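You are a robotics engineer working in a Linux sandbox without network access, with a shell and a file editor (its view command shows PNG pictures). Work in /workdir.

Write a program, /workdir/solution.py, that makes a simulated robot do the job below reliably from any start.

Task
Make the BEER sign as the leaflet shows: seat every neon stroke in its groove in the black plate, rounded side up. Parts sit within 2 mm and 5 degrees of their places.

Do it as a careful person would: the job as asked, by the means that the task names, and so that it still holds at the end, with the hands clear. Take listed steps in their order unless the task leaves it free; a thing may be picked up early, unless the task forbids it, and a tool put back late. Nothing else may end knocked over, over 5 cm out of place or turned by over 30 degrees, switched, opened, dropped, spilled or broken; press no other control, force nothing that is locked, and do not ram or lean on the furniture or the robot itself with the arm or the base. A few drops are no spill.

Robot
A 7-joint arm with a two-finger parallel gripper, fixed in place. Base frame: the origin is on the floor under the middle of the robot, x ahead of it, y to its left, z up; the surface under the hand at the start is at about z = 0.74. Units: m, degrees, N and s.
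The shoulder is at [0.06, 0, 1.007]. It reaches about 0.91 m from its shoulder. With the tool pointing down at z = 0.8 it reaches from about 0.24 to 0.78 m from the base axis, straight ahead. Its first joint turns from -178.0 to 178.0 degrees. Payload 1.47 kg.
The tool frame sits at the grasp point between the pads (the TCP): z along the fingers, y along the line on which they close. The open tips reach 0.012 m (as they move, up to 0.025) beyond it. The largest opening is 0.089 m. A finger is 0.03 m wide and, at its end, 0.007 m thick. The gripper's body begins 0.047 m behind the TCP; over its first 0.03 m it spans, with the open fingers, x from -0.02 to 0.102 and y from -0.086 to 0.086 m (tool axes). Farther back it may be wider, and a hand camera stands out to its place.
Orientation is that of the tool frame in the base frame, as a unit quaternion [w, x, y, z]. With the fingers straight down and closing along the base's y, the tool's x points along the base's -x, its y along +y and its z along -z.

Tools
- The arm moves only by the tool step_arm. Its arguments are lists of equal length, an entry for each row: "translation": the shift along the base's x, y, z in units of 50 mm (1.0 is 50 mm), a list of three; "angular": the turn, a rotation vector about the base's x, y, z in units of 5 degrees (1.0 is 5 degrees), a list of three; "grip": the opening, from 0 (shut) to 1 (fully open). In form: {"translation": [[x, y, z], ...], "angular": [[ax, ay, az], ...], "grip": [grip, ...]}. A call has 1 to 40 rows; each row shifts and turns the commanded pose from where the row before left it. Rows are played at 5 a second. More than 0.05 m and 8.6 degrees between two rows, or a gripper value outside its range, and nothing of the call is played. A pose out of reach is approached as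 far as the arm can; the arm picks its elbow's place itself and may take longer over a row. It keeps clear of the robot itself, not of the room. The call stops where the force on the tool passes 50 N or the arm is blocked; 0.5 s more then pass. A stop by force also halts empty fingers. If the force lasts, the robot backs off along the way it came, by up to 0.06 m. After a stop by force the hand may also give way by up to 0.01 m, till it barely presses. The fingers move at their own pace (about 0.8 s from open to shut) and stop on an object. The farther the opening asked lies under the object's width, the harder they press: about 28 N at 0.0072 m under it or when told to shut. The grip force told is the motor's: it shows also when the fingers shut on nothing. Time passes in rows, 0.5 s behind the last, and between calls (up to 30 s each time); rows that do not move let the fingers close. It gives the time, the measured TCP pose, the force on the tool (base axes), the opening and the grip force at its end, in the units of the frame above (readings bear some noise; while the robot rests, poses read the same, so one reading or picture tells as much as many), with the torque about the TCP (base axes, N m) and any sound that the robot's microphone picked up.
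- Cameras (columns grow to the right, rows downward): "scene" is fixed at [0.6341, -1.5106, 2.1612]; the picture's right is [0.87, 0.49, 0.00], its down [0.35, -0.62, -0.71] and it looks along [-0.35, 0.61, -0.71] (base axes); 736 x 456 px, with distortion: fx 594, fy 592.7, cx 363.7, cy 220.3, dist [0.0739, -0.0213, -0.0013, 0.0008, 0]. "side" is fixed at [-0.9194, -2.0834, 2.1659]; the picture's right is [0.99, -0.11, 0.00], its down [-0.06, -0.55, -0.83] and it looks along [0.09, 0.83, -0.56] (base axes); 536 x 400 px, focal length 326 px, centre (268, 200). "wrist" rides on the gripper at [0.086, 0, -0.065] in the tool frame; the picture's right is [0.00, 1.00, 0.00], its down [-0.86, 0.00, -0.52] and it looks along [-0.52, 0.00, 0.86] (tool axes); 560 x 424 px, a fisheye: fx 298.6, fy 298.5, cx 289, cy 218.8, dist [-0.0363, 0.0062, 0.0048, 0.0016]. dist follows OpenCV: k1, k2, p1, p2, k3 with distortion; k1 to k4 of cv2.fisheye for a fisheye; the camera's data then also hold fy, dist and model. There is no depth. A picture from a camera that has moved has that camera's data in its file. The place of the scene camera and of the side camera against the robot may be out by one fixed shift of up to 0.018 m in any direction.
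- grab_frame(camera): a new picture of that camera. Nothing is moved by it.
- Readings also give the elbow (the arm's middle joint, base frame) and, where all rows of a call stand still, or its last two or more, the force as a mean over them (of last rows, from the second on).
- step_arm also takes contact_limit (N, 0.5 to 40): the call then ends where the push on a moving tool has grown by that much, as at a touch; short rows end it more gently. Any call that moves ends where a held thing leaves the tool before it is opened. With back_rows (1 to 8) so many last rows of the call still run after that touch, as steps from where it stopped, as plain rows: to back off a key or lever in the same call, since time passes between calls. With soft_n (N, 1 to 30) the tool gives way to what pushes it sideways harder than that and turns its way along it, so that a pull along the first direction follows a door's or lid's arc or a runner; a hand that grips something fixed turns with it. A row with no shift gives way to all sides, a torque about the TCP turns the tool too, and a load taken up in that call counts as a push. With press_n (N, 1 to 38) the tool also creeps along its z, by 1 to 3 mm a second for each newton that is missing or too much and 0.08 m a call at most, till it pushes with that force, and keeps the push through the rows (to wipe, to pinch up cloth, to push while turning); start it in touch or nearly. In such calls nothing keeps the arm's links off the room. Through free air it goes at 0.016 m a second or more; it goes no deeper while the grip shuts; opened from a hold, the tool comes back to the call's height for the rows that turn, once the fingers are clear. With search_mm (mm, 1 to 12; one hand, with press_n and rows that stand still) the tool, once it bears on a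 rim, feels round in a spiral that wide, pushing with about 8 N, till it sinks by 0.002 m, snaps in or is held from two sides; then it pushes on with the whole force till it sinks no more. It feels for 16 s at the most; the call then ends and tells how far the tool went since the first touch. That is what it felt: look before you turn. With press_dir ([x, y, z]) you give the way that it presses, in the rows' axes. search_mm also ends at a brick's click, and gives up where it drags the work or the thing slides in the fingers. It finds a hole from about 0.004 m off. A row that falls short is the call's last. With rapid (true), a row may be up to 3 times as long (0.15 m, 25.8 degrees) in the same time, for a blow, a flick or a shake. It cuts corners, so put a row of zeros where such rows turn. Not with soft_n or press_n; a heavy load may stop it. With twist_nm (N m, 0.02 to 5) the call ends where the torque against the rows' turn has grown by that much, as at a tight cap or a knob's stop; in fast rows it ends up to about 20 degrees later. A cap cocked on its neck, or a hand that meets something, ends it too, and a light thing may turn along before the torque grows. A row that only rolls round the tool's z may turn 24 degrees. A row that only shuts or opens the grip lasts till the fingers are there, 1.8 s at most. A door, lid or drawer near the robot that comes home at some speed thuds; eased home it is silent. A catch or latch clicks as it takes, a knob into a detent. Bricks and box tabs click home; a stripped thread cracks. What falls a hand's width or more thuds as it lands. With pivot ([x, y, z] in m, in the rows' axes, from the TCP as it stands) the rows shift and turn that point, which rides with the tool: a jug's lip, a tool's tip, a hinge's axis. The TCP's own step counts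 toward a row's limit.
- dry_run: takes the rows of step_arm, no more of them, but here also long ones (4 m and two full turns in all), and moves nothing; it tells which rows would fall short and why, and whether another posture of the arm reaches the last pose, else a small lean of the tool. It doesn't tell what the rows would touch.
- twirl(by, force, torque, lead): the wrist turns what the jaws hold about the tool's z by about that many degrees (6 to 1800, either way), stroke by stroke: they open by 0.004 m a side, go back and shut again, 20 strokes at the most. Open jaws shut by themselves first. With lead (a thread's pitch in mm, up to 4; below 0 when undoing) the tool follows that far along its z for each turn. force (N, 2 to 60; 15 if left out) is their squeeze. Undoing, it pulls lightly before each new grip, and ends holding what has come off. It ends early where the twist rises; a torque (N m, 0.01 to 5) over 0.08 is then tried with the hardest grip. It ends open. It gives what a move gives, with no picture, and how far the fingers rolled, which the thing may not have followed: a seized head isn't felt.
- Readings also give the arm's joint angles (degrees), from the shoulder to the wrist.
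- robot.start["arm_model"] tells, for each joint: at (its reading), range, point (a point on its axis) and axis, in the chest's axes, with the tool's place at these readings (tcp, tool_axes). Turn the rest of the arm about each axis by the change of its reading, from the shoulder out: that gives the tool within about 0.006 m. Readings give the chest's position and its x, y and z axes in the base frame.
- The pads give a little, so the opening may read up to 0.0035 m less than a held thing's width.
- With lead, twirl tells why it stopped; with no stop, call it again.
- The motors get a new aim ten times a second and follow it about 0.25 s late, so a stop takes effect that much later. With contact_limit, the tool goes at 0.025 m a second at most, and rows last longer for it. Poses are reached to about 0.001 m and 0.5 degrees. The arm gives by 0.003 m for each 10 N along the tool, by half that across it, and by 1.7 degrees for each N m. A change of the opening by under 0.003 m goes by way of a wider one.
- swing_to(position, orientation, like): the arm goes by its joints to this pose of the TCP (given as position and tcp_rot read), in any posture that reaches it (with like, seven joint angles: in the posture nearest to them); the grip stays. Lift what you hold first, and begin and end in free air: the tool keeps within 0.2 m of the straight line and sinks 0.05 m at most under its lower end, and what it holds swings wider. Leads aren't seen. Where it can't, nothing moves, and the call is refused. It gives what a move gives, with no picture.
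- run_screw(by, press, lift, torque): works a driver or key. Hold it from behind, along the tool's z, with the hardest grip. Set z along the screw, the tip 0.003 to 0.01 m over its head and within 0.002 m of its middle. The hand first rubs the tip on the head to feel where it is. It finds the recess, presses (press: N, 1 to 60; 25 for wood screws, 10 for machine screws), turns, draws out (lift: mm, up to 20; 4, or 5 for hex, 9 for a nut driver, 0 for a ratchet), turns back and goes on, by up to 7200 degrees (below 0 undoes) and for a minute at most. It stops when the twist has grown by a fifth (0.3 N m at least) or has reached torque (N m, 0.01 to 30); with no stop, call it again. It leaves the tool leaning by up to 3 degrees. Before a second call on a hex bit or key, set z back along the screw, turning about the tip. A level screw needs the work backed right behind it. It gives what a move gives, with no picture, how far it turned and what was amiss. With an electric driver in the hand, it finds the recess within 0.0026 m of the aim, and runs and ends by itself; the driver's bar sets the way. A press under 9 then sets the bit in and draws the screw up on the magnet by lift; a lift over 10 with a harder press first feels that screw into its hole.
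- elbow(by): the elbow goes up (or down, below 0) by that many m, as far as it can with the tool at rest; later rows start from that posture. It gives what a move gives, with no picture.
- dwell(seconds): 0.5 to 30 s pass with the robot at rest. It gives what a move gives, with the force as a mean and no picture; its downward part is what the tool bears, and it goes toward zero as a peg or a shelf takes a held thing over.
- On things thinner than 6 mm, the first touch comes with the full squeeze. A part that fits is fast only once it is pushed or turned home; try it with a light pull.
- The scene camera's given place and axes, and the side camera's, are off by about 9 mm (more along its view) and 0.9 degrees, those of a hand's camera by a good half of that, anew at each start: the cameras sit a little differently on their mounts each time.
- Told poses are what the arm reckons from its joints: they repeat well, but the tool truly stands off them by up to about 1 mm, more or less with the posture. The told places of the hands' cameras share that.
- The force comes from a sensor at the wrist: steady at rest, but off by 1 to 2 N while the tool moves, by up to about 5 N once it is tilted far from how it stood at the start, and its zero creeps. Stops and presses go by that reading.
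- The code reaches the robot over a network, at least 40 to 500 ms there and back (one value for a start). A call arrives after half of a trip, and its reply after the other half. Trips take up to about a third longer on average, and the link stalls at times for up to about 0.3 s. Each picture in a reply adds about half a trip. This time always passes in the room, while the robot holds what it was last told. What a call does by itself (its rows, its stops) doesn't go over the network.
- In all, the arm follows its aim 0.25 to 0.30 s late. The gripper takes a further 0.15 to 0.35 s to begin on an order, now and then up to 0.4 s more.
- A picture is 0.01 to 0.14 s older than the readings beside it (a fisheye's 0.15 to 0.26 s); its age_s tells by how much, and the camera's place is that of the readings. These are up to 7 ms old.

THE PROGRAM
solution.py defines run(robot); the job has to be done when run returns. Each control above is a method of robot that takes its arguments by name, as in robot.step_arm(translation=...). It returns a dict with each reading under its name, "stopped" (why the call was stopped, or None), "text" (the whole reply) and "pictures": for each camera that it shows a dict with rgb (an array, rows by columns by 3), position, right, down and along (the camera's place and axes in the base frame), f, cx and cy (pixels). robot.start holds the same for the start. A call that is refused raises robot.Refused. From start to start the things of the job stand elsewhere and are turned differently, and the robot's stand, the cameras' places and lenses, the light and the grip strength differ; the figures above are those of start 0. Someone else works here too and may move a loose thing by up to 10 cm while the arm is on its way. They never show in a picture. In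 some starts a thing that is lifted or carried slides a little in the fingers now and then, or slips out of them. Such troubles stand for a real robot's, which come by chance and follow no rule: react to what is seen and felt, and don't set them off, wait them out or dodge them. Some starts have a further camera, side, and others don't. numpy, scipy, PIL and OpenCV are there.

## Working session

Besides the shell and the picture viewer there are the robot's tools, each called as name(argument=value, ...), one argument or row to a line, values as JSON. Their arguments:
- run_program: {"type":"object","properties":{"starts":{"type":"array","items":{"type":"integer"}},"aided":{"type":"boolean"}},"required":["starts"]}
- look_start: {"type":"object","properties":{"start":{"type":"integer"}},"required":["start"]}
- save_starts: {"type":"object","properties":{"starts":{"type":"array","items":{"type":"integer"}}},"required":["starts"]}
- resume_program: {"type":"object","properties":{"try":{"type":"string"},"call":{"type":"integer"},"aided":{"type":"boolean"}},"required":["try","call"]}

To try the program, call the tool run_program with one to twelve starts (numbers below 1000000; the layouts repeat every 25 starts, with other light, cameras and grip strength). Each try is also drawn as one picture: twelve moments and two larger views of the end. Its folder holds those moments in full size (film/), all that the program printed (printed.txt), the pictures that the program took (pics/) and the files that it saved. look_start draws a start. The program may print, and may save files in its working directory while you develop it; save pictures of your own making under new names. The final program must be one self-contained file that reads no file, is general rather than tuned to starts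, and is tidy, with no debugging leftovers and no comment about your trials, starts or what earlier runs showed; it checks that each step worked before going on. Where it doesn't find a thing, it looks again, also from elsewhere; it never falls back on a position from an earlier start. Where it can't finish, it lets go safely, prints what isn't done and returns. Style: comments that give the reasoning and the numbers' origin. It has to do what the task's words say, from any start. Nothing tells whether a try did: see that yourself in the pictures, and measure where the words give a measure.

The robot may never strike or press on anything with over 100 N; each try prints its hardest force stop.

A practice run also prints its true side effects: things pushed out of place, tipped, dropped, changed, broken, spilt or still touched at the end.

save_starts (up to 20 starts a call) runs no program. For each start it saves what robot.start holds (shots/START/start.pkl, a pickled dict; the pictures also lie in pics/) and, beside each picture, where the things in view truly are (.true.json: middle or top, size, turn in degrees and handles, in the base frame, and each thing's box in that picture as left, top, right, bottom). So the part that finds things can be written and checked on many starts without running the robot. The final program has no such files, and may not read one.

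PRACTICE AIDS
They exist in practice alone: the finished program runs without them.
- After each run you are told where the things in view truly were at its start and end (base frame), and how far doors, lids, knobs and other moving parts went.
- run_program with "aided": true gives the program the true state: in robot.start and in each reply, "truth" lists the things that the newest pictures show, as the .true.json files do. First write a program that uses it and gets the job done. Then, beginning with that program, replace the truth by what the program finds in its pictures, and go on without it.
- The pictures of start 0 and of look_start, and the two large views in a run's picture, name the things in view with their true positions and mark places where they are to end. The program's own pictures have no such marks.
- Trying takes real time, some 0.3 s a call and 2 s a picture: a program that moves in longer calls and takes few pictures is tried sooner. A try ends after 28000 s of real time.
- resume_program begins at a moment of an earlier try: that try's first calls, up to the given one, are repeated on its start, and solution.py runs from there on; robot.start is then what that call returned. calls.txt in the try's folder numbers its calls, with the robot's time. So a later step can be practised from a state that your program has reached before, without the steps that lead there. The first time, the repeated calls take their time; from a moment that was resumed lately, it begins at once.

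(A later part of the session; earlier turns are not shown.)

```bash
cd /workdir; ls; wc -l src/*; cat mk.sh; cat src/f_job.py
```

```text
base.py
cal.py
cal0.pkl
e1.py
e2.py
e3.py
ed.py
lg
mk.sh
mkx.py
odd
odd2
pics
rp.py
runs
shots
show.py
solution.py
src
src_v1
src_v2
start0
t1.py
t10.py
t11.py
t12.py
t13.py
t14.py
t15.py
t16.py
t17.py
t18.py
t19.py
t2.py
t3.py
t4.py
t5.py
t6.py
t7.py
t8.py
t9.py
v
x_drop.py
x_right.py
x_right2.py
x_right3.py
x_right4.py
x_right5.py
  220 src/a_geom.py
  147 src/b_arm.py
  303 src/c_view.py
  259 src/d_find.py
   51 src/dev.py
  287 src/e_plan.py
  460 src/f_job.py
   24 src/x1.py
 1751 total
#!/bin/bash
# development build
cat src/a_geom.py src/b_arm.py src/c_view.py src/d_find.py src/e_plan.py src/f_job.py "$@" src/dev.py > solution.py


# ---------------------------------------------------------------------------
# The job
# ---------------------------------------------------------------------------

TABLE_HEIGHT = 740.0    # as told; the plate's top is then seen and felt
TRIES = 12              # for each groove; fetching or standing up a stroke counts as one
SETBACKS = 14           # in all, before the job is given up

# Places on the table (plate axes) whose pictures from 320 away cover all of it steeply.
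SURVEY = ((-240, 200), (-470, 200), (-470, -80), (-240, -80), (0, -110),
          (240, -80), (470, -80), (470, 200), (240, 200))


class Job:
    def __init__(self, robot):
        self.robot, self.arm = robot, Arm(robot)
        self.camera = Camera(self.arm)
        self.room = None
        self.held = None        # the pose of the held stroke in the tool frame
        self.surveys = 0

    # Moving

    def travel(self, goal, load=np.zeros((1, 3)), **options):
        """To goal, round the leaflet; two rows of rest let the picture catch up. False if it fell short."""
        arm, room = self.arm, self.room
        if arm.wound_up() and not arm.holding:
            dbg('!! wound up', arm.reply["joint angles"])
            way = bearing(room.table[:3, 3] - SHOULDER)
            arm.move(*room.route(arm, facing(way)))
            arm.face(way)
        return arm.move(*room.route(arm, goal, load), rest=2, **options)

    def go(self, goal, *load, **options):
        if not self.travel(goal, *load, **options):
            raise Setback("the arm did not get there")

    def touch(self, goal, force):
        """Straight to goal until the push has grown by force; how far over goal that ended."""
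        self.arm.push(goal, contact_limit=force)
        return self.over(goal)

    def over(self, goal):
        return self.arm.tool[2, 3] - goal[2, 3]

    def lean(self, depth):
        """Aim so far under where the tool is, which sets how hard it bears down."""
        self.arm.push(raised(self.arm.aim, self.over(self.arm.aim) - depth), rest=1)

    def release(self, opening):
        """Open the fingers and draw them up clear of all strokes."""
        arm = self.arm
        arm.holding = False
        arm.set_grip(opening)
        if arm.opening < opening - 2:
            arm.set_grip(opening)
        tips = arm.tool[2, 3] - tip_depth(0) - self.room.table[2, 3]
        arm.move(raised(arm.aim, max(CARRY_HEIGHT + 5 - tips, 20)), step=10)

    def let_go(self):
        """After a setback: lower what is still held until it stands, and free the hand."""
        if self.arm.holding:
            self.arm.holding = False
            self.touch(raised(self.arm.aim, -60), 4)
        self.release(self.arm.opening + 4)

    # Looking

    def look_at(self, point, distance, turn=0.0, slant=0.0):
        """A list with a picture of the point; an empty one if the hand has no room to take it."""
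        tool = self.room.viewpoint(point, distance, turn, slant)
        if tool is None:
            return []
        self.travel(tool, grip=0)
        return [self.camera.look()]

    def sight_plate(self):
        """Rough poses of the plate: from the start's picture, then from looks all over the front."""
        top = TABLE_HEIGHT + PLATE_TOP
        yield spot_plate(self.camera.view(self.robot.start["pictures"]["wrist"]), top)
        for way in (0, 50, -50, 100, -100):
            self.arm.face(way)
            yield spot_plate(self.camera.look(), top)

    def find_plate(self):
        """Find the plate and, on it, the camera's true mount."""
        arm, camera = self.arm, self.camera
        for plate in self.sight_plate():
            if plate is None:
                continue
            way = bearing(plate[:3, 3] - SHOULDER)
            arm.face(way)
            arm.move(camera_over(plate[:3, 3], 300, way, 25), grip=0, rest=6)
            views = [camera.look()]
            plate = spot_plate(views[0], plate[2, 3])
            if plate is None:
                continue
            middle = plate[:3, 3]
            way = bearing(middle - SHOULDER)
            # Turned and leaned far enough to tell the mount's errors from the plate's pose.
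            for turn, out, height, lean in ((0, 30, 140, 0), (-90, 0, 220, 25), (-110, 40, 130, 0),
                                            (90, 0, 220, 25), (110, 40, 130, 0), (60, 110, 190, -15)):
                arm.move(camera_over(middle + out * heading(way + turn), height, way + turn, lean), rest=2)
                views.append(camera.look())
            plate, support = calibrate(camera, views, plate)
            dbg('cal', six(plate), support, six(camera.mount), camera.lens)
            if support > 0.55:      # a true fit has about 0.9
                break
        else:
            raise Setback("the black plate was not found")
        # Pictures from above leave the height open by about 1, so feel it on the flat between line and arc.
        felt = []
        for y in (97, -97):
            tool = Room(plate).fingertips_on(moved(plate, [0, y, 0]), bearing(plate[:3, 0]), arm.aim)
            if tool is not None:
                arm.move(raised(tool, 25), raised(tool, 6))
                felt.append(self.touch(raised(tool, -8), 4) - 8)
                arm.move(raised(tool, 35))
        dbg('felt', np.array(felt))
        rise = np.mean([height for height in felt if abs(height) < 4] or [0])
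        camera.mount = inv(views[1].told) @ raised(views[1].eye, rise)
        self.room = Room(raised(plate, rise))
        note('cal', (self.room.plate, camera.mount, camera.lens, None))

    def find_leaflet(self):
        """The pictures taken to find the leaflet, which the hand must keep off."""
        room, views = self.room, []
        for x in (0, -120, 120):
            for view in self.look_at(moved(room.table, [x, 170, 0]), 320):
                views.append(view)
                score, leaflet = spot_leaflet(view, room.table)
                dbg('leaflet', score, six(inv(room.table) @ leaflet))
                if score > 15:      # its edge scores 30 to 40
                    room.leaflet = leaflet
                    return views
        return views

    def inspect(self, stroke):
        """The stroke as it shows close up, from above and from both sides; or None."""
        across = bearing(stroke.pose[:3, 0]) + 90 - bearing(stroke.middle - SHOULDER)
        left, right = sorted(np.clip(wrap(across + turn), -140, 140) for turn in (0, 180))
        views = [view for turn, slant in ((left, 35), ((left + right) / 2, 10), (right, 35))
                 for view in self.look_at(stroke.middle, 160 + stroke.shape.length / 6, turn, slant)]
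        return fit_stroke(views, stroke, self.room) if views else None

    def check_seated(self, top):
        """Take strokes off the done list that are neither seen nor felt in their grooves."""
        for groove, stroke in list(self.room.seated.items()):
            if not top.shows(stroke):
                dbg('!! not shown', groove.name)
                self.look_at(stroke.middle, 160)
                if not self.press(stroke):
                    del self.room.seated[groove]

    def survey(self):
        """Look over the whole table and bring all that is known of it up to date."""
        room = self.room
        views = self.look_at(room.plate[:3, 3], 300)
        if views and self.surveys:
            rough = spot_plate(views[0], room.plate[2, 3])
            guesses = [room.plate] + ([] if rough is None else [rough, rough @ HALF_TURN])
            fit = fit_plate(views[0], guesses, room.strokes)
            dbg('plate', fit.support, six(inv(room.plate) @ fit.pose))
            if fit.support > 0.5:
                room.follow_plate(fit.pose)
        views += self.find_leaflet()
        for x, y in SURVEY:
            views += self.look_at(moved(room.table, [x, y, 0]), 320)
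        top = TopView(views, room)
        cv2.imwrite('top%d.png' % len(_R.log), top.rgb[::-1, :, ::-1].clip(0, 255).astype(np.uint8))  # dbg
        room.reels, room.loose = top.reels, [stroke for stroke in room.loose if top.shows(stroke)]
        self.check_seated(top)
        missing = [groove.shape for groove in GROOVES]
        for stroke in room.strokes:
            missing.remove(stroke.shape)
        for stroke in top.new_strokes(missing, room.strokes):
            # The kit is laid out standing; what turns up later may have fallen.
            if stroke.shape in missing and (self.surveys or room.headroom(stroke.core) < 3):
                stroke = self.inspect(stroke)
            if stroke and stroke.shape in missing:
                missing.remove(stroke.shape)
                room.loose.append(stroke)
        self.surveys += 1
        dbg('survey', len(views), 'missing', [s.name for s in missing])

    def find_in_hand(self, view, shape, grasp, guess, slack):
        """Where the held stroke is. The pads fix its side and its way, but it may slide and roll in them."""
        spread = (2, 0.7, 0.05, 3, 0.2, 0.3) if shape.straight else (2, 1, 0.05, 0.2, 0.2, 2)
        fits = {slide: Fit([view], [view.clear], guess @ slid(shape, grasp.pads, slide), EDGES[shape], shape.colour,
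                           spread, (4, 3, 2), pivot=grasp.pads) for slide in range(-slack, slack + 1, 2)}
        # Only some 15 points on a cut end tell of a slide, so a long one needs several of them.
        return fits[max(fits, key=lambda slide: -(~fits[slide].agree).sum() - 0.4 * abs(slide))]

    # Handling

    def pick(self, stroke, grasp):
        arm, shape = self.arm, stroke.shape
        self.go(stroke.pose @ grasp.tool @ pose(z=-45), grip=grasp.opening)
        view = self.camera.look()
        fit = Fit([view], [view.clear], stroke.pose, EDGES[shape], shape.colour,
                  (4, 4, 0.05, 0.05, 0.05, 6), (8, 5, 3, 2), 2.0, inv(stroke.posture))
        dbg(' look', fit.change[[0, 1, 5, 6]], fit.support, end_support(shape, fit))
        note('fit', (shape.name, fit.pose))
        # Only its end tells if it has been moved lengthways.
        if fit.support < 0.5 * stroke.support or (end_support(shape, fit) < 0.3 and not stroke.inspected):
            raise Setback("the stroke is not where it was")
        if not self.room.on_plate(stroke.core):      # there, one picture may mistake a neighbour's edges
            stroke.pose = fit.pose
        tool = stroke.pose @ grasp.tool
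        arm.move(pose(*17 * (stroke.pose @ grasp.pads)[:3, 2]) @ tool)
        if self.touch(tool, 5) > 2.5:
            raise Setback("the fingers met something")
        arm.set_grip(max(0.0, grasp.width - 16))
        dbg(' grip', arm.opening, grasp.width, six(inv(tool) @ arm.tool))
        # A stroke that leans on another is taken for a lying one, and is narrower.
        if not (6 if stroke.lying else grasp.width - 3) < arm.opening < grasp.width + 3:
            raise Setback("the fingers did not shut on the stroke")
        # The pads centre the stroke sideways; along them it stays where it stood.
        short = (inv(tool) @ arm.tool)[:3, 3]
        self.held, arm.holding = inv(tool @ pose(short[0], 0, short[2])) @ stroke.pose, True

    def carry(self, stroke, place):
        """Lift the held stroke and take it over a place; a long one higher, as its ends may sag."""
        arm, shape = self.arm, stroke.shape
        height = self.room.table[2, 3] + CARRY_HEIGHT + shape.length / 40
        arm.move(raised(arm.aim, max(height - Stroke(shape, arm.tool @ self.held).bottom, 5)), step=10)
        self.go(raised(place, height - Stroke(shape, place).bottom) @ inv(self.held),
                moved(self.held, shape.line[::10]), step=20)

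    def set_aside(self, stroke, groove):
        """Set the held stroke down on a free part of the table, or else where it came from."""
        opening = round(self.arm.opening) + 9
        spot = self.room.free_spot(stroke, self.held, opening, groove)
        stroke = Stroke(stroke.shape, stroke.pose if spot is None else spot)
        self.carry(stroke, stroke.pose)
        dbg(' aside', moved(inv(self.room.table), stroke.middle))
        self.touch(raised(stroke.pose @ inv(self.held), -6), 4)
        self.release(opening)
        return stroke

    def stand_up(self, stroke, grasp, place):
        """Turn a stroke that is held on its side into one that is held upright.

        It is laid on the plate's edge and eased over it, foot first. In the drop of 10 it turns
        on to its foot, 5 from the edge, and the outer finger keeps it from turning farther.
        """
        arm, tool = self.arm, raised(place @ grasp.tool, -1)
        self.carry(stroke, place)
        self.touch(raised(place @ inv(self.held), -3), 3)
        arm.holding = False
        arm.set_grip(HEIGHT + 5)
        arm.push(tool, pose(*-8 * place[:3, 2]) @ tool, step=1, rest=2)
        arm.set_grip(0)
        dbg(' stood', arm.opening)
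        if abs(arm.opening - WIDTH) > 2:
            raise Setback("the stroke did not come to stand")
        stroke = Stroke(stroke.shape, place @ inv(LYING) @ pose(0, 8, -10))
        self.held, arm.holding = inv(arm.tool) @ stroke.pose, True
        return stroke

    def drag(self, stroke, shift):
        """Draw a stroke along under the shut fingertips, which grip it better than the ground does."""
        top = stroke.middle + (WIDTH if stroke.lying else HEIGHT) / 2 * UP
        if not stroke.shape.straight:
            top = moved(stroke.pose, stroke.shape.curve(np.zeros(1))[0] + HEIGHT * UP)
        tool = self.room.fingertips_on(top, bearing(stroke.pose[:3, 0]), self.arm.aim)
        if tool is None or shift is None:
            raise Setback("the fingers have no room at the stroke")
        self.go(raised(tool, 35), grip=0)
        self.touch(raised(tool, -5), 3)
        dbg(' drag', shift, self.over(tool))
        self.lean(0.8)
        self.arm.push(pose(*shift) @ self.arm.aim, step=3, contact_limit=6)
        self.arm.move(raised(self.arm.aim, 35))

    def steer(self, goal, ends):
        """Come down to goal until the stroke's ends lie true: the joints' friction leaves up to 1 each time."""
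        for attempt in range(6):
            self.arm.move(raised(goal, 2), goal, step=3)
            miss = (moved(self.arm.tool, ends) - moved(goal, ends))[:, :2]
            if norm(miss, axis=1).max() < 0.3 + 0.06 * attempt + norm(ends, axis=1).max() / 600:
                break

    def take_aim(self, stroke, grasp, seat):
        """The tool pose that seats the held stroke (seat is in the plate's frame); or None.

        The stroke is stood on the plate beside its groove. That levels it in the fingers, and one
        picture then shows both at the same depth, so the camera's errors cancel.
        """
        arm, room, shape = self.arm, self.room, stroke.shape
        rest = room.beside(stroke, grasp, room.plate @ seat) @ inv(self.held)
        arm.move(raised(rest, arm.aim[2, 3] - rest[2, 3]))
        arm.push(raised(rest, -3), step=4, contact_limit=14)
        self.lean(1.0)
        if self.over(rest) > 4:     # it stands on something, or the pads hold little more than its round top
            dbg('!! rest high', self.over(rest))
            return None
        view = self.camera.look()
        plate = fit_plate(view, [room.plate], [Stroke(shape, view.tool @ self.held), *room.strokes])
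        if plate.support < 0.4:
            dbg('!! plate lost', plate.support)
            return None
        guess = level(inv(plate.pose) @ view.tool @ self.held, grasp)
        fit = self.find_in_hand(view, shape, grasp, plate.pose @ raised(guess, -guess[2, 3]), 8)
        dbg(' rest', self.over(rest), arm.force[2], six(inv(view.tool @ self.held) @ fit.pose)[[0, 1, 5]], fit.support, end_support(shape, fit), 'plate', six(inv(room.plate) @ plate.pose)[[0, 1, 2, 5]], plate.support)
        note('fit', (shape.name, fit.pose)); note('plate', plate.pose)
        self.held = inv(view.tool) @ level(fit.pose, grasp)
        room.follow_plate(plate.pose)
        return plate.pose @ seat @ inv(self.held)

    def push_in(self, stroke, grasp, goal):
        """Push the held stroke into its groove; True if it went down to the floor.

        No push is much over 10 N, as the plate starts to slide on its mat from about 20.
        """
        arm, ends = self.arm, moved(self.held, stroke.shape.line[[0, -1]])
        def err(): return (moved(inv(goal @ self.held) @ arm.tool, ends) - stroke.shape.line[[0, -1]]).ravel()[[0, 1, 4]].round(1), round(float(self.over(goal)), 1), arm.force.round()  # dbg
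        arm.move(raised(arm.aim, 4))
        self.steer(raised(goal, GROOVE_DEPTH + 1.5), ends)
        arm.push(raised(goal, 1.8))
        dbg(' push', *err())
        if self.over(goal) > 3.2:
            # It is on the rim: rub it lengthways, sideways and round until its lead-in catches.
            turn = np.degrees(2.0 / norm(ends, axis=1).max())
            shifts = [pose(x=2), pose(x=-2), pose(y=1.5), pose(y=-1.5), pose(rz=turn), pose(rz=-turn), pose()]
            top, pads = self.over(goal) - 1.5, self.held @ grasp.pads
            arm.push(*[raised(goal @ pads @ shift @ inv(pads), top - k / 6) for k, shift in enumerate(shifts)], step=1.5)
            dbg(' wiggle', *err())
            if self.over(goal) > 3.2:
                return False
        self.touch(raised(goal, -3), 12)
        dbg(' home', *err())
        return self.over(goal) < 1.2

    def seat(self, stroke, grasp, seat):
        """Carry the held stroke to its seat and leave it there. False if it is still in the hand."""
        room, shape = self.room, stroke.shape
        self.carry(stroke, seat)
        seat = inv(room.plate) @ seat
        # Before coming down among the others: has it slid in the fingers, has the plate moved?
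        view = self.camera.look()
        fit = self.find_in_hand(view, shape, grasp, view.tool @ self.held, 12)
        plate = fit_plate(view, [room.plate], [Stroke(shape, fit.pose), *room.strokes])
        dbg(' hand', six(inv(view.tool @ self.held) @ fit.pose)[[0, 1, 3, 5]], fit.support, end_support(shape, fit), 'plate', plate.support)
        note('fit', (shape.name, fit.pose)); note('plate', plate.pose)
        if fit.support < 0.25 or plate.support < 0.4:
            return False
        self.held = inv(view.tool) @ level(fit.pose, grasp)
        room.follow_plate(plate.pose)
        for _ in range(3):
            goal = self.take_aim(stroke, grasp, seat)
            if goal is None:
                break
            if self.push_in(stroke, grasp, goal):
                self.lean(0.3)
                self.release(grasp.width + 5)
                stroke.pose = room.plate @ seat
                return True
            self.arm.move(raised(goal, GROOVE_DEPTH + 8), step=10)
        return False

    def press(self, stroke):
        """Press a stroke home with the shut fingertips; True if it is felt to be down at both ends."""
        arm, shape = self.arm, stroke.shape
        centre, along, _ = shape.stations(1.0)
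        for i in ([len(centre) // 2] if shape.length < 60 else [14, -15]):
            tool = self.room.fingertips_on(moved(stroke.pose, centre[i] + HEIGHT * UP),
                                           bearing(stroke.pose[:3, :3] @ along[i]), arm.aim)
            if tool is None:
                continue
            arm.move(raised(tool, 9), grip=0, rest=3)
            height = self.touch(raised(tool, -7), 8) - 7
            arm.move(raised(tool, 10))
            dbg(' press', np.array([height]))
            # A seated stroke feels some 0.4 low, give or take the arm's 1; one on the rim 3 to 5 high.
            if not -2.6 < height < 1.4:
                return False
        return True

    # The order of work

    def fill(self, groove):
        """One step towards filling a groove: seat a stroke in it, or make one ready for that."""
        room = self.room
        # Whatever has come to lie on the plate is in the way, and goes first.
        strokes = [s for s in room.loose if room.on_plate(s.core)][:1]
        strokes = strokes or [s for s in room.loose if s.shape is groove.shape]
        if not strokes:
            raise Setback("no stroke for it is in sight")
        own = next(g for g in [groove, *GROOVES] if g.shape is strokes[0].shape and g not in room.seated)
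        plans = {stroke: room.best_grasp(stroke, own, room.others(stroke)) or (np.inf, None, None) for stroke in strokes}
        stroke = min(plans, key=lambda s: plans[s][0])
        _, grasp, seat = plans[stroke]
        dbg(groove.name, 'cost', plans[stroke][0], 'at', moved(inv(room.table), stroke.middle).round(), *(('lean', split(stroke.pose @ grasp.tool)[1][:2].round(), 'w', grasp.width) if grasp else ()))
        room.loose.remove(stroke)       # after a setback it has to be found anew
        room.tried.append(grasp)
        unsure = stroke.lying or grasp is None
        if grasp is None:
            self.drag(stroke, room.way_out(stroke, own))
        else:
            self.pick(stroke, grasp)
            if stroke.lying and seat is not None:
                stroke = self.set_aside(self.stand_up(stroke, grasp, seat), own)
            elif seat is None or own is not groove:
                stroke = self.set_aside(stroke, own)
            elif self.seat(stroke, grasp, seat):
                if not self.press(stroke):
                    raise Setback("the stroke is not down in its groove")
                room.seated[groove], room.tried = stroke, []
                return
            else:
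                self.set_aside(stroke, own)
                raise Setback("the stroke did not go in")
        if unsure:
            stroke = self.inspect(stroke)
            if stroke is None:
                raise Setback("the stroke is not where it was put")
        room.loose.append(stroke)

    def work(self):
        self.find_plate()
        room, known, setbacks = self.room, False, 0
        for _ in range(2):      # a second round for what the last look finds amiss
            for groove in GROOVES:
                for _ in range(TRIES):
                    if groove in room.seated:
                        break
                    try:
                        if not known:
                            self.survey()
                        known = True
                        keep(self)  # dbg
                        self.fill(groove)
                    except Setback as setback:
                        dbg('SETBACK', setback)
                        print(f"{groove.name}: {setback}; looking again")
                        self.let_go()
                        keep(self)  # dbg
                        known, setbacks = False, setbacks + 1
                        if setbacks == SETBACKS:
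                            raise
            views = [view for x in (-80, 80) for view in self.look_at(moved(room.plate, [x, 0, 0]), 320)]
            self.check_seated(TopView(views, room))
            if len(room.seated) == len(GROOVES):
                return
            known = False


def run(robot):
    job = Job(robot)
    try:
        job.work()
    except (Setback, robot.Refused) as trouble:
        print(f"Stopped: {trouble}")
        if job.room:
            job.let_go()
    left = [groove.name for groove in GROOVES if not job.room or groove not in job.room.seated]
    print("Not done: " + ", ".join(left) if left else "All 18 strokes are seated.")
```

```bash
cd /workdir; cat src/a_geom.py src/b_arm.py
```

```text
from functools import lru_cache

import cv2
import numpy as np
from scipy.spatial import cKDTree
from scipy.spatial.transform import Rotation

inv = np.linalg.inv
norm = np.linalg.norm


# ---------------------------------------------------------------------------
# Poses
# ---------------------------------------------------------------------------

def pose(x=0.0, y=0.0, z=0.0, rx=0.0, ry=0.0, rz=0.0):
    """A 4 x 4 pose from a shift and a rotation vector."""
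    T = np.eye(4)
    T[:3, :3] = cv2.Rodrigues(np.radians([rx, ry, rz]))[0]
    T[:3, 3] = x, y, z
    return T


def moved(T, points):
    return np.asarray(points) @ T[:3, :3].T + T[:3, 3]


def raised(T, by):
    return pose(z=by) @ T


def rotvec(T):
    return Rotation.from_matrix(T[:3, :3]).as_rotvec(degrees=True)


def bearing(v):
    return np.degrees(np.arctan2(v[1], v[0]))


def heading(angle):
    return np.array([np.cos(np.radians(angle)), np.sin(np.radians(angle)), 0.0])


def wrap(angle):
    return (angle + 180.0) % 360.0 - 180.0


def unit(v):
    return v / np.maximum(norm(v, axis=-1, keepdims=True), 1e-9)


UP = np.array([0.0, 0.0, 1.0])
FINGERS_DOWN = pose(rx=180)
HALF_TURN = pose(rz=180)


# ---------------------------------------------------------------------------
# The kit: sizes as measured on the strokes and the plate
# ---------------------------------------------------------------------------

WIDTH, HEIGHT = 8.0, 16.0       # cross-section of the neon strip
PLATE_TOP = 12.0                # over the table: 2 of mat and 10 of plate
GROOVE_DEPTH = 5.0
WALL_SEEN = 4.5                 # the dark band that a groove's wall shows

# Cross-section (sideways, up): a foot with a 1 mm lead-in, flat flanks, a round top.
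PROFILE = np.array([(3.0, 0.0), (4.0, 1.0), (4.0, 4.5), (4.0, 8.0)]
                   + [(4 * np.cos(a), 12 + 4 * np.sin(a)) for a in np.linspace(0, np.pi, 11)]
                   + [(-4.0, 8.0), (-4.0, 4.5), (-4.0, 1.0), (-3.0, 0.0), (-1.0, 0.0), (1.0, 0.0)])


class Shape:
    """One kind of stroke: PROFILE swept along a centre line in the plane z = 0."""

    def __init__(self, name, colour, length, curve=None):
        self.name, self.colour, self.length = name, colour, length
        self.straight = curve is None
        self.curve = curve or (lambda s: np.c_[s, 0 * s, 0 * s])
        self.line = self.stations(0.5)[0]
        self.middle = self.line.mean(0)
        self.tree = cKDTree(self.line[:, :2])

    def stations(self, step):
        """Points of the centre line from end to end, their tangents and left normals."""
        s = np.linspace(-0.5, 0.5, int(self.length / step) + 2) * self.length
        along = unit(self.curve(s + 0.01) - self.curve(s - 0.01))
        return self.curve(s), along, np.cross(UP, along)

    def skin(self, step):
        """Surface points, one ring of PROFILE for each station."""
        centre, _, left = self.stations(step)
        return centre[:, None] + left[:, None] * PROFILE[:, :1] + UP * PROFILE[:, 1:]

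    def contains(self, points):
        side, index = self.tree.query(points[..., :2], distance_upper_bound=WIDTH)
        z = points[..., 2]
        return ((np.hypot(side, np.maximum(z - 12, 0)) < 3.7) & (z > 0.5)
                & (index > 0) & (index < len(self.line) - 1))


BOW_RADIUS, BOW_LEG, ARC_RADIUS = 17.5, 19.0, 128.0


def bow_curve(s):
    """A U about the centre of its bend, open towards -x."""
    a = np.clip(s / BOW_RADIUS, -np.pi / 2, np.pi / 2)
    return np.c_[BOW_RADIUS * np.cos(a) - abs(s - a * BOW_RADIUS), BOW_RADIUS * np.sin(a), 0 * s]


def arc_curve(s):
    """An arc through the origin that bulges towards +y."""
    return ARC_RADIUS * np.c_[np.sin(s / ARC_RADIUS), np.cos(s / ARC_RADIUS) - 1, 0 * s]


UPRIGHT = Shape("upright", "white", 90.0)
BOW = Shape("bow", "white", np.pi * BOW_RADIUS + 2 * BOW_LEG, bow_curve)
LEG = Shape("leg", "white", 50.0)
BAR = Shape("bar", "white", 38.5)
LINE = Shape("line", "blue", 280.0)
ARC = Shape("arc", "orange", 219.0, arc_curve)
SHAPES = (UPRIGHT, BOW, LEG, BAR, LINE, ARC)


# A straight stroke on its side, in a level frame on the ground under its middle: round side to -y.
LYING = pose(0, HEIGHT / 2, WIDTH / 2, rx=90)


class Stroke:
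    """One stroke and its pose."""

    def __init__(self, shape, place):
        self.shape, self.pose = shape, place
        self.inspected = False
        self.support = 1.0      # the share of its outline that can be made out where it is

    @property
    def lying(self):
        return self.pose[2, 2] < 0.5

    @property
    def posture(self):
        """Its pose in a frame on the ground under its middle."""
        return LYING if self.lying else pose(*-self.shape.middle)

    @property
    def middle(self):
        return moved(self.pose, self.shape.middle + HEIGHT / 2 * UP)

    @property
    def core(self):
        """Points from which the stroke's surface is about half its width away."""
        return moved(self.pose, np.vstack([self.shape.line[6:-6:2] + z * UP for z in (4, 8, 12)]))

    @property
    def bottom(self):
        return self.core[:, 2].min() - WIDTH / 2

    def pieces(self):
        """The stroke as a row of convex sets of points."""
        rings = moved(self.pose, self.shape.skin(8.0))
        return np.concatenate([rings[:-1], rings[1:]], 1)


class Groove:
    """Where a stroke belongs. Plate frame: on its top face, x along the word, y up the letters."""

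    def __init__(self, name, shape, x, y, turn):
        self.name, self.shape = name, shape
        self.seat = pose(x, y, -GROOVE_DEPTH, rz=turn)


# In the order of the leaflet's steps 2 to 6.
GROOVES = (
    [Groove(f"upright of the {letter}", UPRIGHT, x, 0, 90)
     for letter, x in (("B", -134), ("first E", -60), ("second E", 14), ("R", 88))]
    + [Groove("upper bow of the B", BOW, -107.5, 23.5, 0),
       Groove("lower bow of the B", BOW, -107.5, -23.5, 0),
       Groove("bow of the R", BOW, 114.5, 23.5, 0),
       Groove("leg of the R", LEG, 119, -25, -56)]
    + [Groove(f"{row} bar of the {letter}", BAR, x, y, 0)
       for letter, x in (("first E", -33.25), ("second E", 40.75))
       for row, y in (("top", 41), ("middle", 0), ("bottom", -41))]
    + [Groove("upper blue line", LINE, 0, 69, 0), Groove("lower blue line", LINE, 0, -69, 0),
       Groove("upper orange arc", ARC, 0, ARC_RADIUS, 0),
       Groove("lower orange arc", ARC, 0, -ARC_RADIUS, 180)])


def plate_distance(points):
    """How far points lie outside the plate: a 320 x 170 board across a disc of radius 143."""
    x, y = abs(points[..., 0]), abs(points[..., 1])
    return np.minimum(np.maximum(x - 160, y - 85), np.hypot(x, y) - 143)


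def plate_rims():
    """Points on the plate's outline and on the grooves' rims, and the way each wall faces."""
    points, faces = [], []
    for side in (-1, 1):
        rim = [((160, y, 0), (1, 0, 0)) for y in range(-65, 66, 5)]
        rim += [((k * x, 85, 0), (0, 1, 0)) for x in range(122, 143, 5) for k in (-1, 1)]
        rim += [(143 * heading(a), heading(a)) for a in np.linspace(40, 140, 40)]
        points.append(side * np.array([r[0] for r in rim]))
        faces.append(side * np.array([r[1] for r in rim]))
    outline = sum(map(len, points))
    for groove in GROOVES:
        centre, along, left = groove.shape.stations(4.0)
        inner, across = slice(1, -1), np.array([[-2.0], [0.0], [2.0]])
        # A groove leaves 0.3 beside its stroke and 0.6 at each end.
        rim = [centre[inner] + 4.3 * left[inner], centre[inner] - 4.3 * left[inner],
               centre[0] - 0.6 * along[0] + across * left[0],
               centre[-1] + 0.6 * along[-1] + across * left[-1]]
        face = [-left[inner], left[inner], [along[0]] * 3, [-along[-1]] * 3]
        points.append(moved(raised(groove.seat, GROOVE_DEPTH), np.vstack(rim)))
        faces.append(np.vstack(face) @ groove.seat[:3, :3].T)
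    points = np.vstack(points)
    return points, np.vstack(faces), np.arange(len(points)) < outline


RIMS, RIM_FACES, RIM_IS_OUTLINE = plate_rims()


# ---------------------------------------------------------------------------
# The arm
# ---------------------------------------------------------------------------

SHOULDER = np.array([60.0, 0.0, 1007.0])
FULL_OPENING = 88.7
NOMINAL_CAMERA = np.array([86.3, 0.0, -64.8])     # its told place in the tool frame


def tip_depth(opening):
    """How far the tips reach beyond the TCP: they ride on 55 mm links, 12 open and 25 at most."""
    return np.sqrt(55.0 ** 2 - (opening / 2 - 8.9) ** 2) - 30.1


def split(tool):
    """A tool pose as the bearing of its x axis and a lean (a level rotation vector) after that."""
    axis = np.cross(-UP, tool[:3, 2])
    lean = unit(axis) * np.degrees(np.arctan2(norm(axis), -tool[2, 2]))
    return bearing((pose(0, 0, 0, *-lean) @ tool)[:3, 0]), lean


def twist(tool):
    """About what the last joint reads at this pose: 0 with the camera on the far side."""
    return wrap(bearing(tool[:3, 3] - SHOULDER) - split(tool)[0])


def spare_reach(tool):
    """By how much the pose lies inside the arm's reach.

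    From the arm model: the sixth joint is 247 behind the TCP and 76 off the tool's axis,
    and the two long links add up to 649. Folded up, the hand stays 180 from the shoulder.
    """
    wrist = tool[:3, 3] - 247 * tool[:3, 2] - SHOULDER
    along = wrist @ tool[:3, 2]
    across = np.sqrt(max(wrist @ wrist - along ** 2, 0.0))
    return min(649 - np.hypot(along, across - 76), norm(wrist[:2]) - 170)


def facing(way):
    return pose(*(SHOULDER + 330 * heading(way)), rz=way) @ FINGERS_DOWN


class Setback(Exception):
    """A step did not have its effect."""


class Arm:
    """Moves the tool to poses in the base frame and keeps the last readings."""

    def __init__(self, robot):
        self.robot = robot
        self.read(robot.start)
        self.aim = self.tool.copy()     # the commanded pose, from which rows count
        self.grip = self.opening
        self.holding = False

    def read(self, reply):
        self.reply = reply
        self.tool = pose(*1000 * np.array(reply["position"]))
        self.tool[:3, :3] = Rotation.from_quat(np.roll(reply["tcp_rot"], -1)).as_matrix()
        self.opening = 1000 * reply["grip_width"]
        self.force = np.array(reply.get("mean force", reply["ft_force"]))

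    def path(self, goal, step=40.0, start=None):
        """Poses on the straight way to goal, turning so that the last joint stays in range."""
        if start is None:
            start, joint = self.aim, self.reply["joint angles"][6]
            twist0 = joint + wrap(twist(start) - joint)
        else:
            twist0 = twist(start)
        (_, lean0), (_, lean1) = split(start), split(goal)
        p0, p1 = start[:3, 3] - SHOULDER, goal[:3, 3] - SHOULDER
        yaw0, yaw1 = bearing(p0) - twist0, bearing(p1) - twist(goal)
        turn = np.hypot(yaw1 - yaw0, norm(lean1 - lean0))
        count = int(max(norm(p1 - p0) / step, turn / 6.5)) + 1
        nearest = min(norm(p0[:2]), norm(p1[:2]), 260.0)    # bend round the robot's own base
        poses = []
        for f in np.arange(1, count + 1) / count:
            p = p0 + f * (p1 - p0)
            p[:2] *= max(1.0, nearest / norm(p[:2]))
            poses.append(pose(*(SHOULDER + p), *(lean0 + f * (lean1 - lean0)))
                         @ pose(rz=yaw0 + f * (yaw1 - yaw0)) @ FINGERS_DOWN)
        return poses

    def play(self, poses, **options):
        """Send poses as rows. False if the arm stopped or fell short on the way."""
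        rows = []
        for before, after in zip([self.aim] + poses, poses):
            shift, turn = after[:3, 3] - before[:3, 3], rotvec(after @ inv(before))
            parts = int(max(norm(shift) / 48, norm(turn) / 8.3)) + 1    # the limits of one row
            rows += [((shift / parts / 50).tolist(), (turn / parts / 5).tolist())] * parts
        for first in range(0, len(rows), 40):
            shifts, turns = zip(*rows[first:first + 40])
            grip = [float(np.clip(self.grip / FULL_OPENING, 0, 1))] * len(shifts)
            self.read(self.robot.step_arm(translation=list(shifts), angular=list(turns),
                                          grip=grip, **options))
            stopped = self.reply["stopped"] or "out of reach" in self.reply["text"]
            slipped = self.holding and (self.opening < 4 or "left the tool" in self.reply["text"])
            if stopped or slipped:
                self.aim = self.tool.copy()
                if slipped:
                    self.holding = False
                    raise Setback("the stroke slipped out of the fingers")
                return False
        self.aim = poses[-1].copy()
        return True

    def push(self, *goals, step=2.0, rest=0, **options):
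        """Aim at each goal in turn, then rest for so many rows. In touch, 1 of miss makes about 3 N."""
        poses = self.path(goals[0], step)
        for goal in goals[1:]:
            poses += self.path(goal, step, poses[-1])
        return self.play(poses + poses[-1:] * rest, **options)

    def move(self, *goals, grip=None, step=40.0, rest=0):
        """The same through free air, where a miss tells how far the aim has strayed."""
        if grip is not None:
            self.grip = grip
        arrived = self.push(*goals, step=step, rest=rest)
        # Half of a miss is taken for a lasting offset, the rest for the joints' friction.
        miss = np.r_[self.tool[:3, 3] - self.aim[:3, 3], rotvec(self.tool @ inv(self.aim))] / 2
        self.aim[:3, :3] = pose(*miss)[:3, :3] @ self.aim[:3, :3]
        self.aim[:3, 3] += miss[:3]
        return arrived

        self.grip = opening
        self.play([self.aim])

    def wound_up(self):
        """Whether the elbow, which the arm places by itself, has strayed far to one side."""
        joints = self.reply["joint angles"]
        return abs(joints[0] - bearing(self.tool[:3, 3] - SHOULDER)) > 60 or abs(joints[2]) > 80

    def face(self, way):
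        """Hold the hand high in free air on this bearing, with the elbow straight above the arm."""
        goal = facing(way)
        try:
            self.read(self.robot.swing_to(
                position=(goal[:3, 3] / 1000).tolist(),
                orientation=np.roll(Rotation.from_matrix(goal[:3, :3]).as_quat(), 1).tolist(),
                like=[float(way), 0, 0, 120, 0, 60, 0]))
            self.aim = self.tool.copy()
        except self.robot.Refused:
            self.move(goal, rest=2)
```

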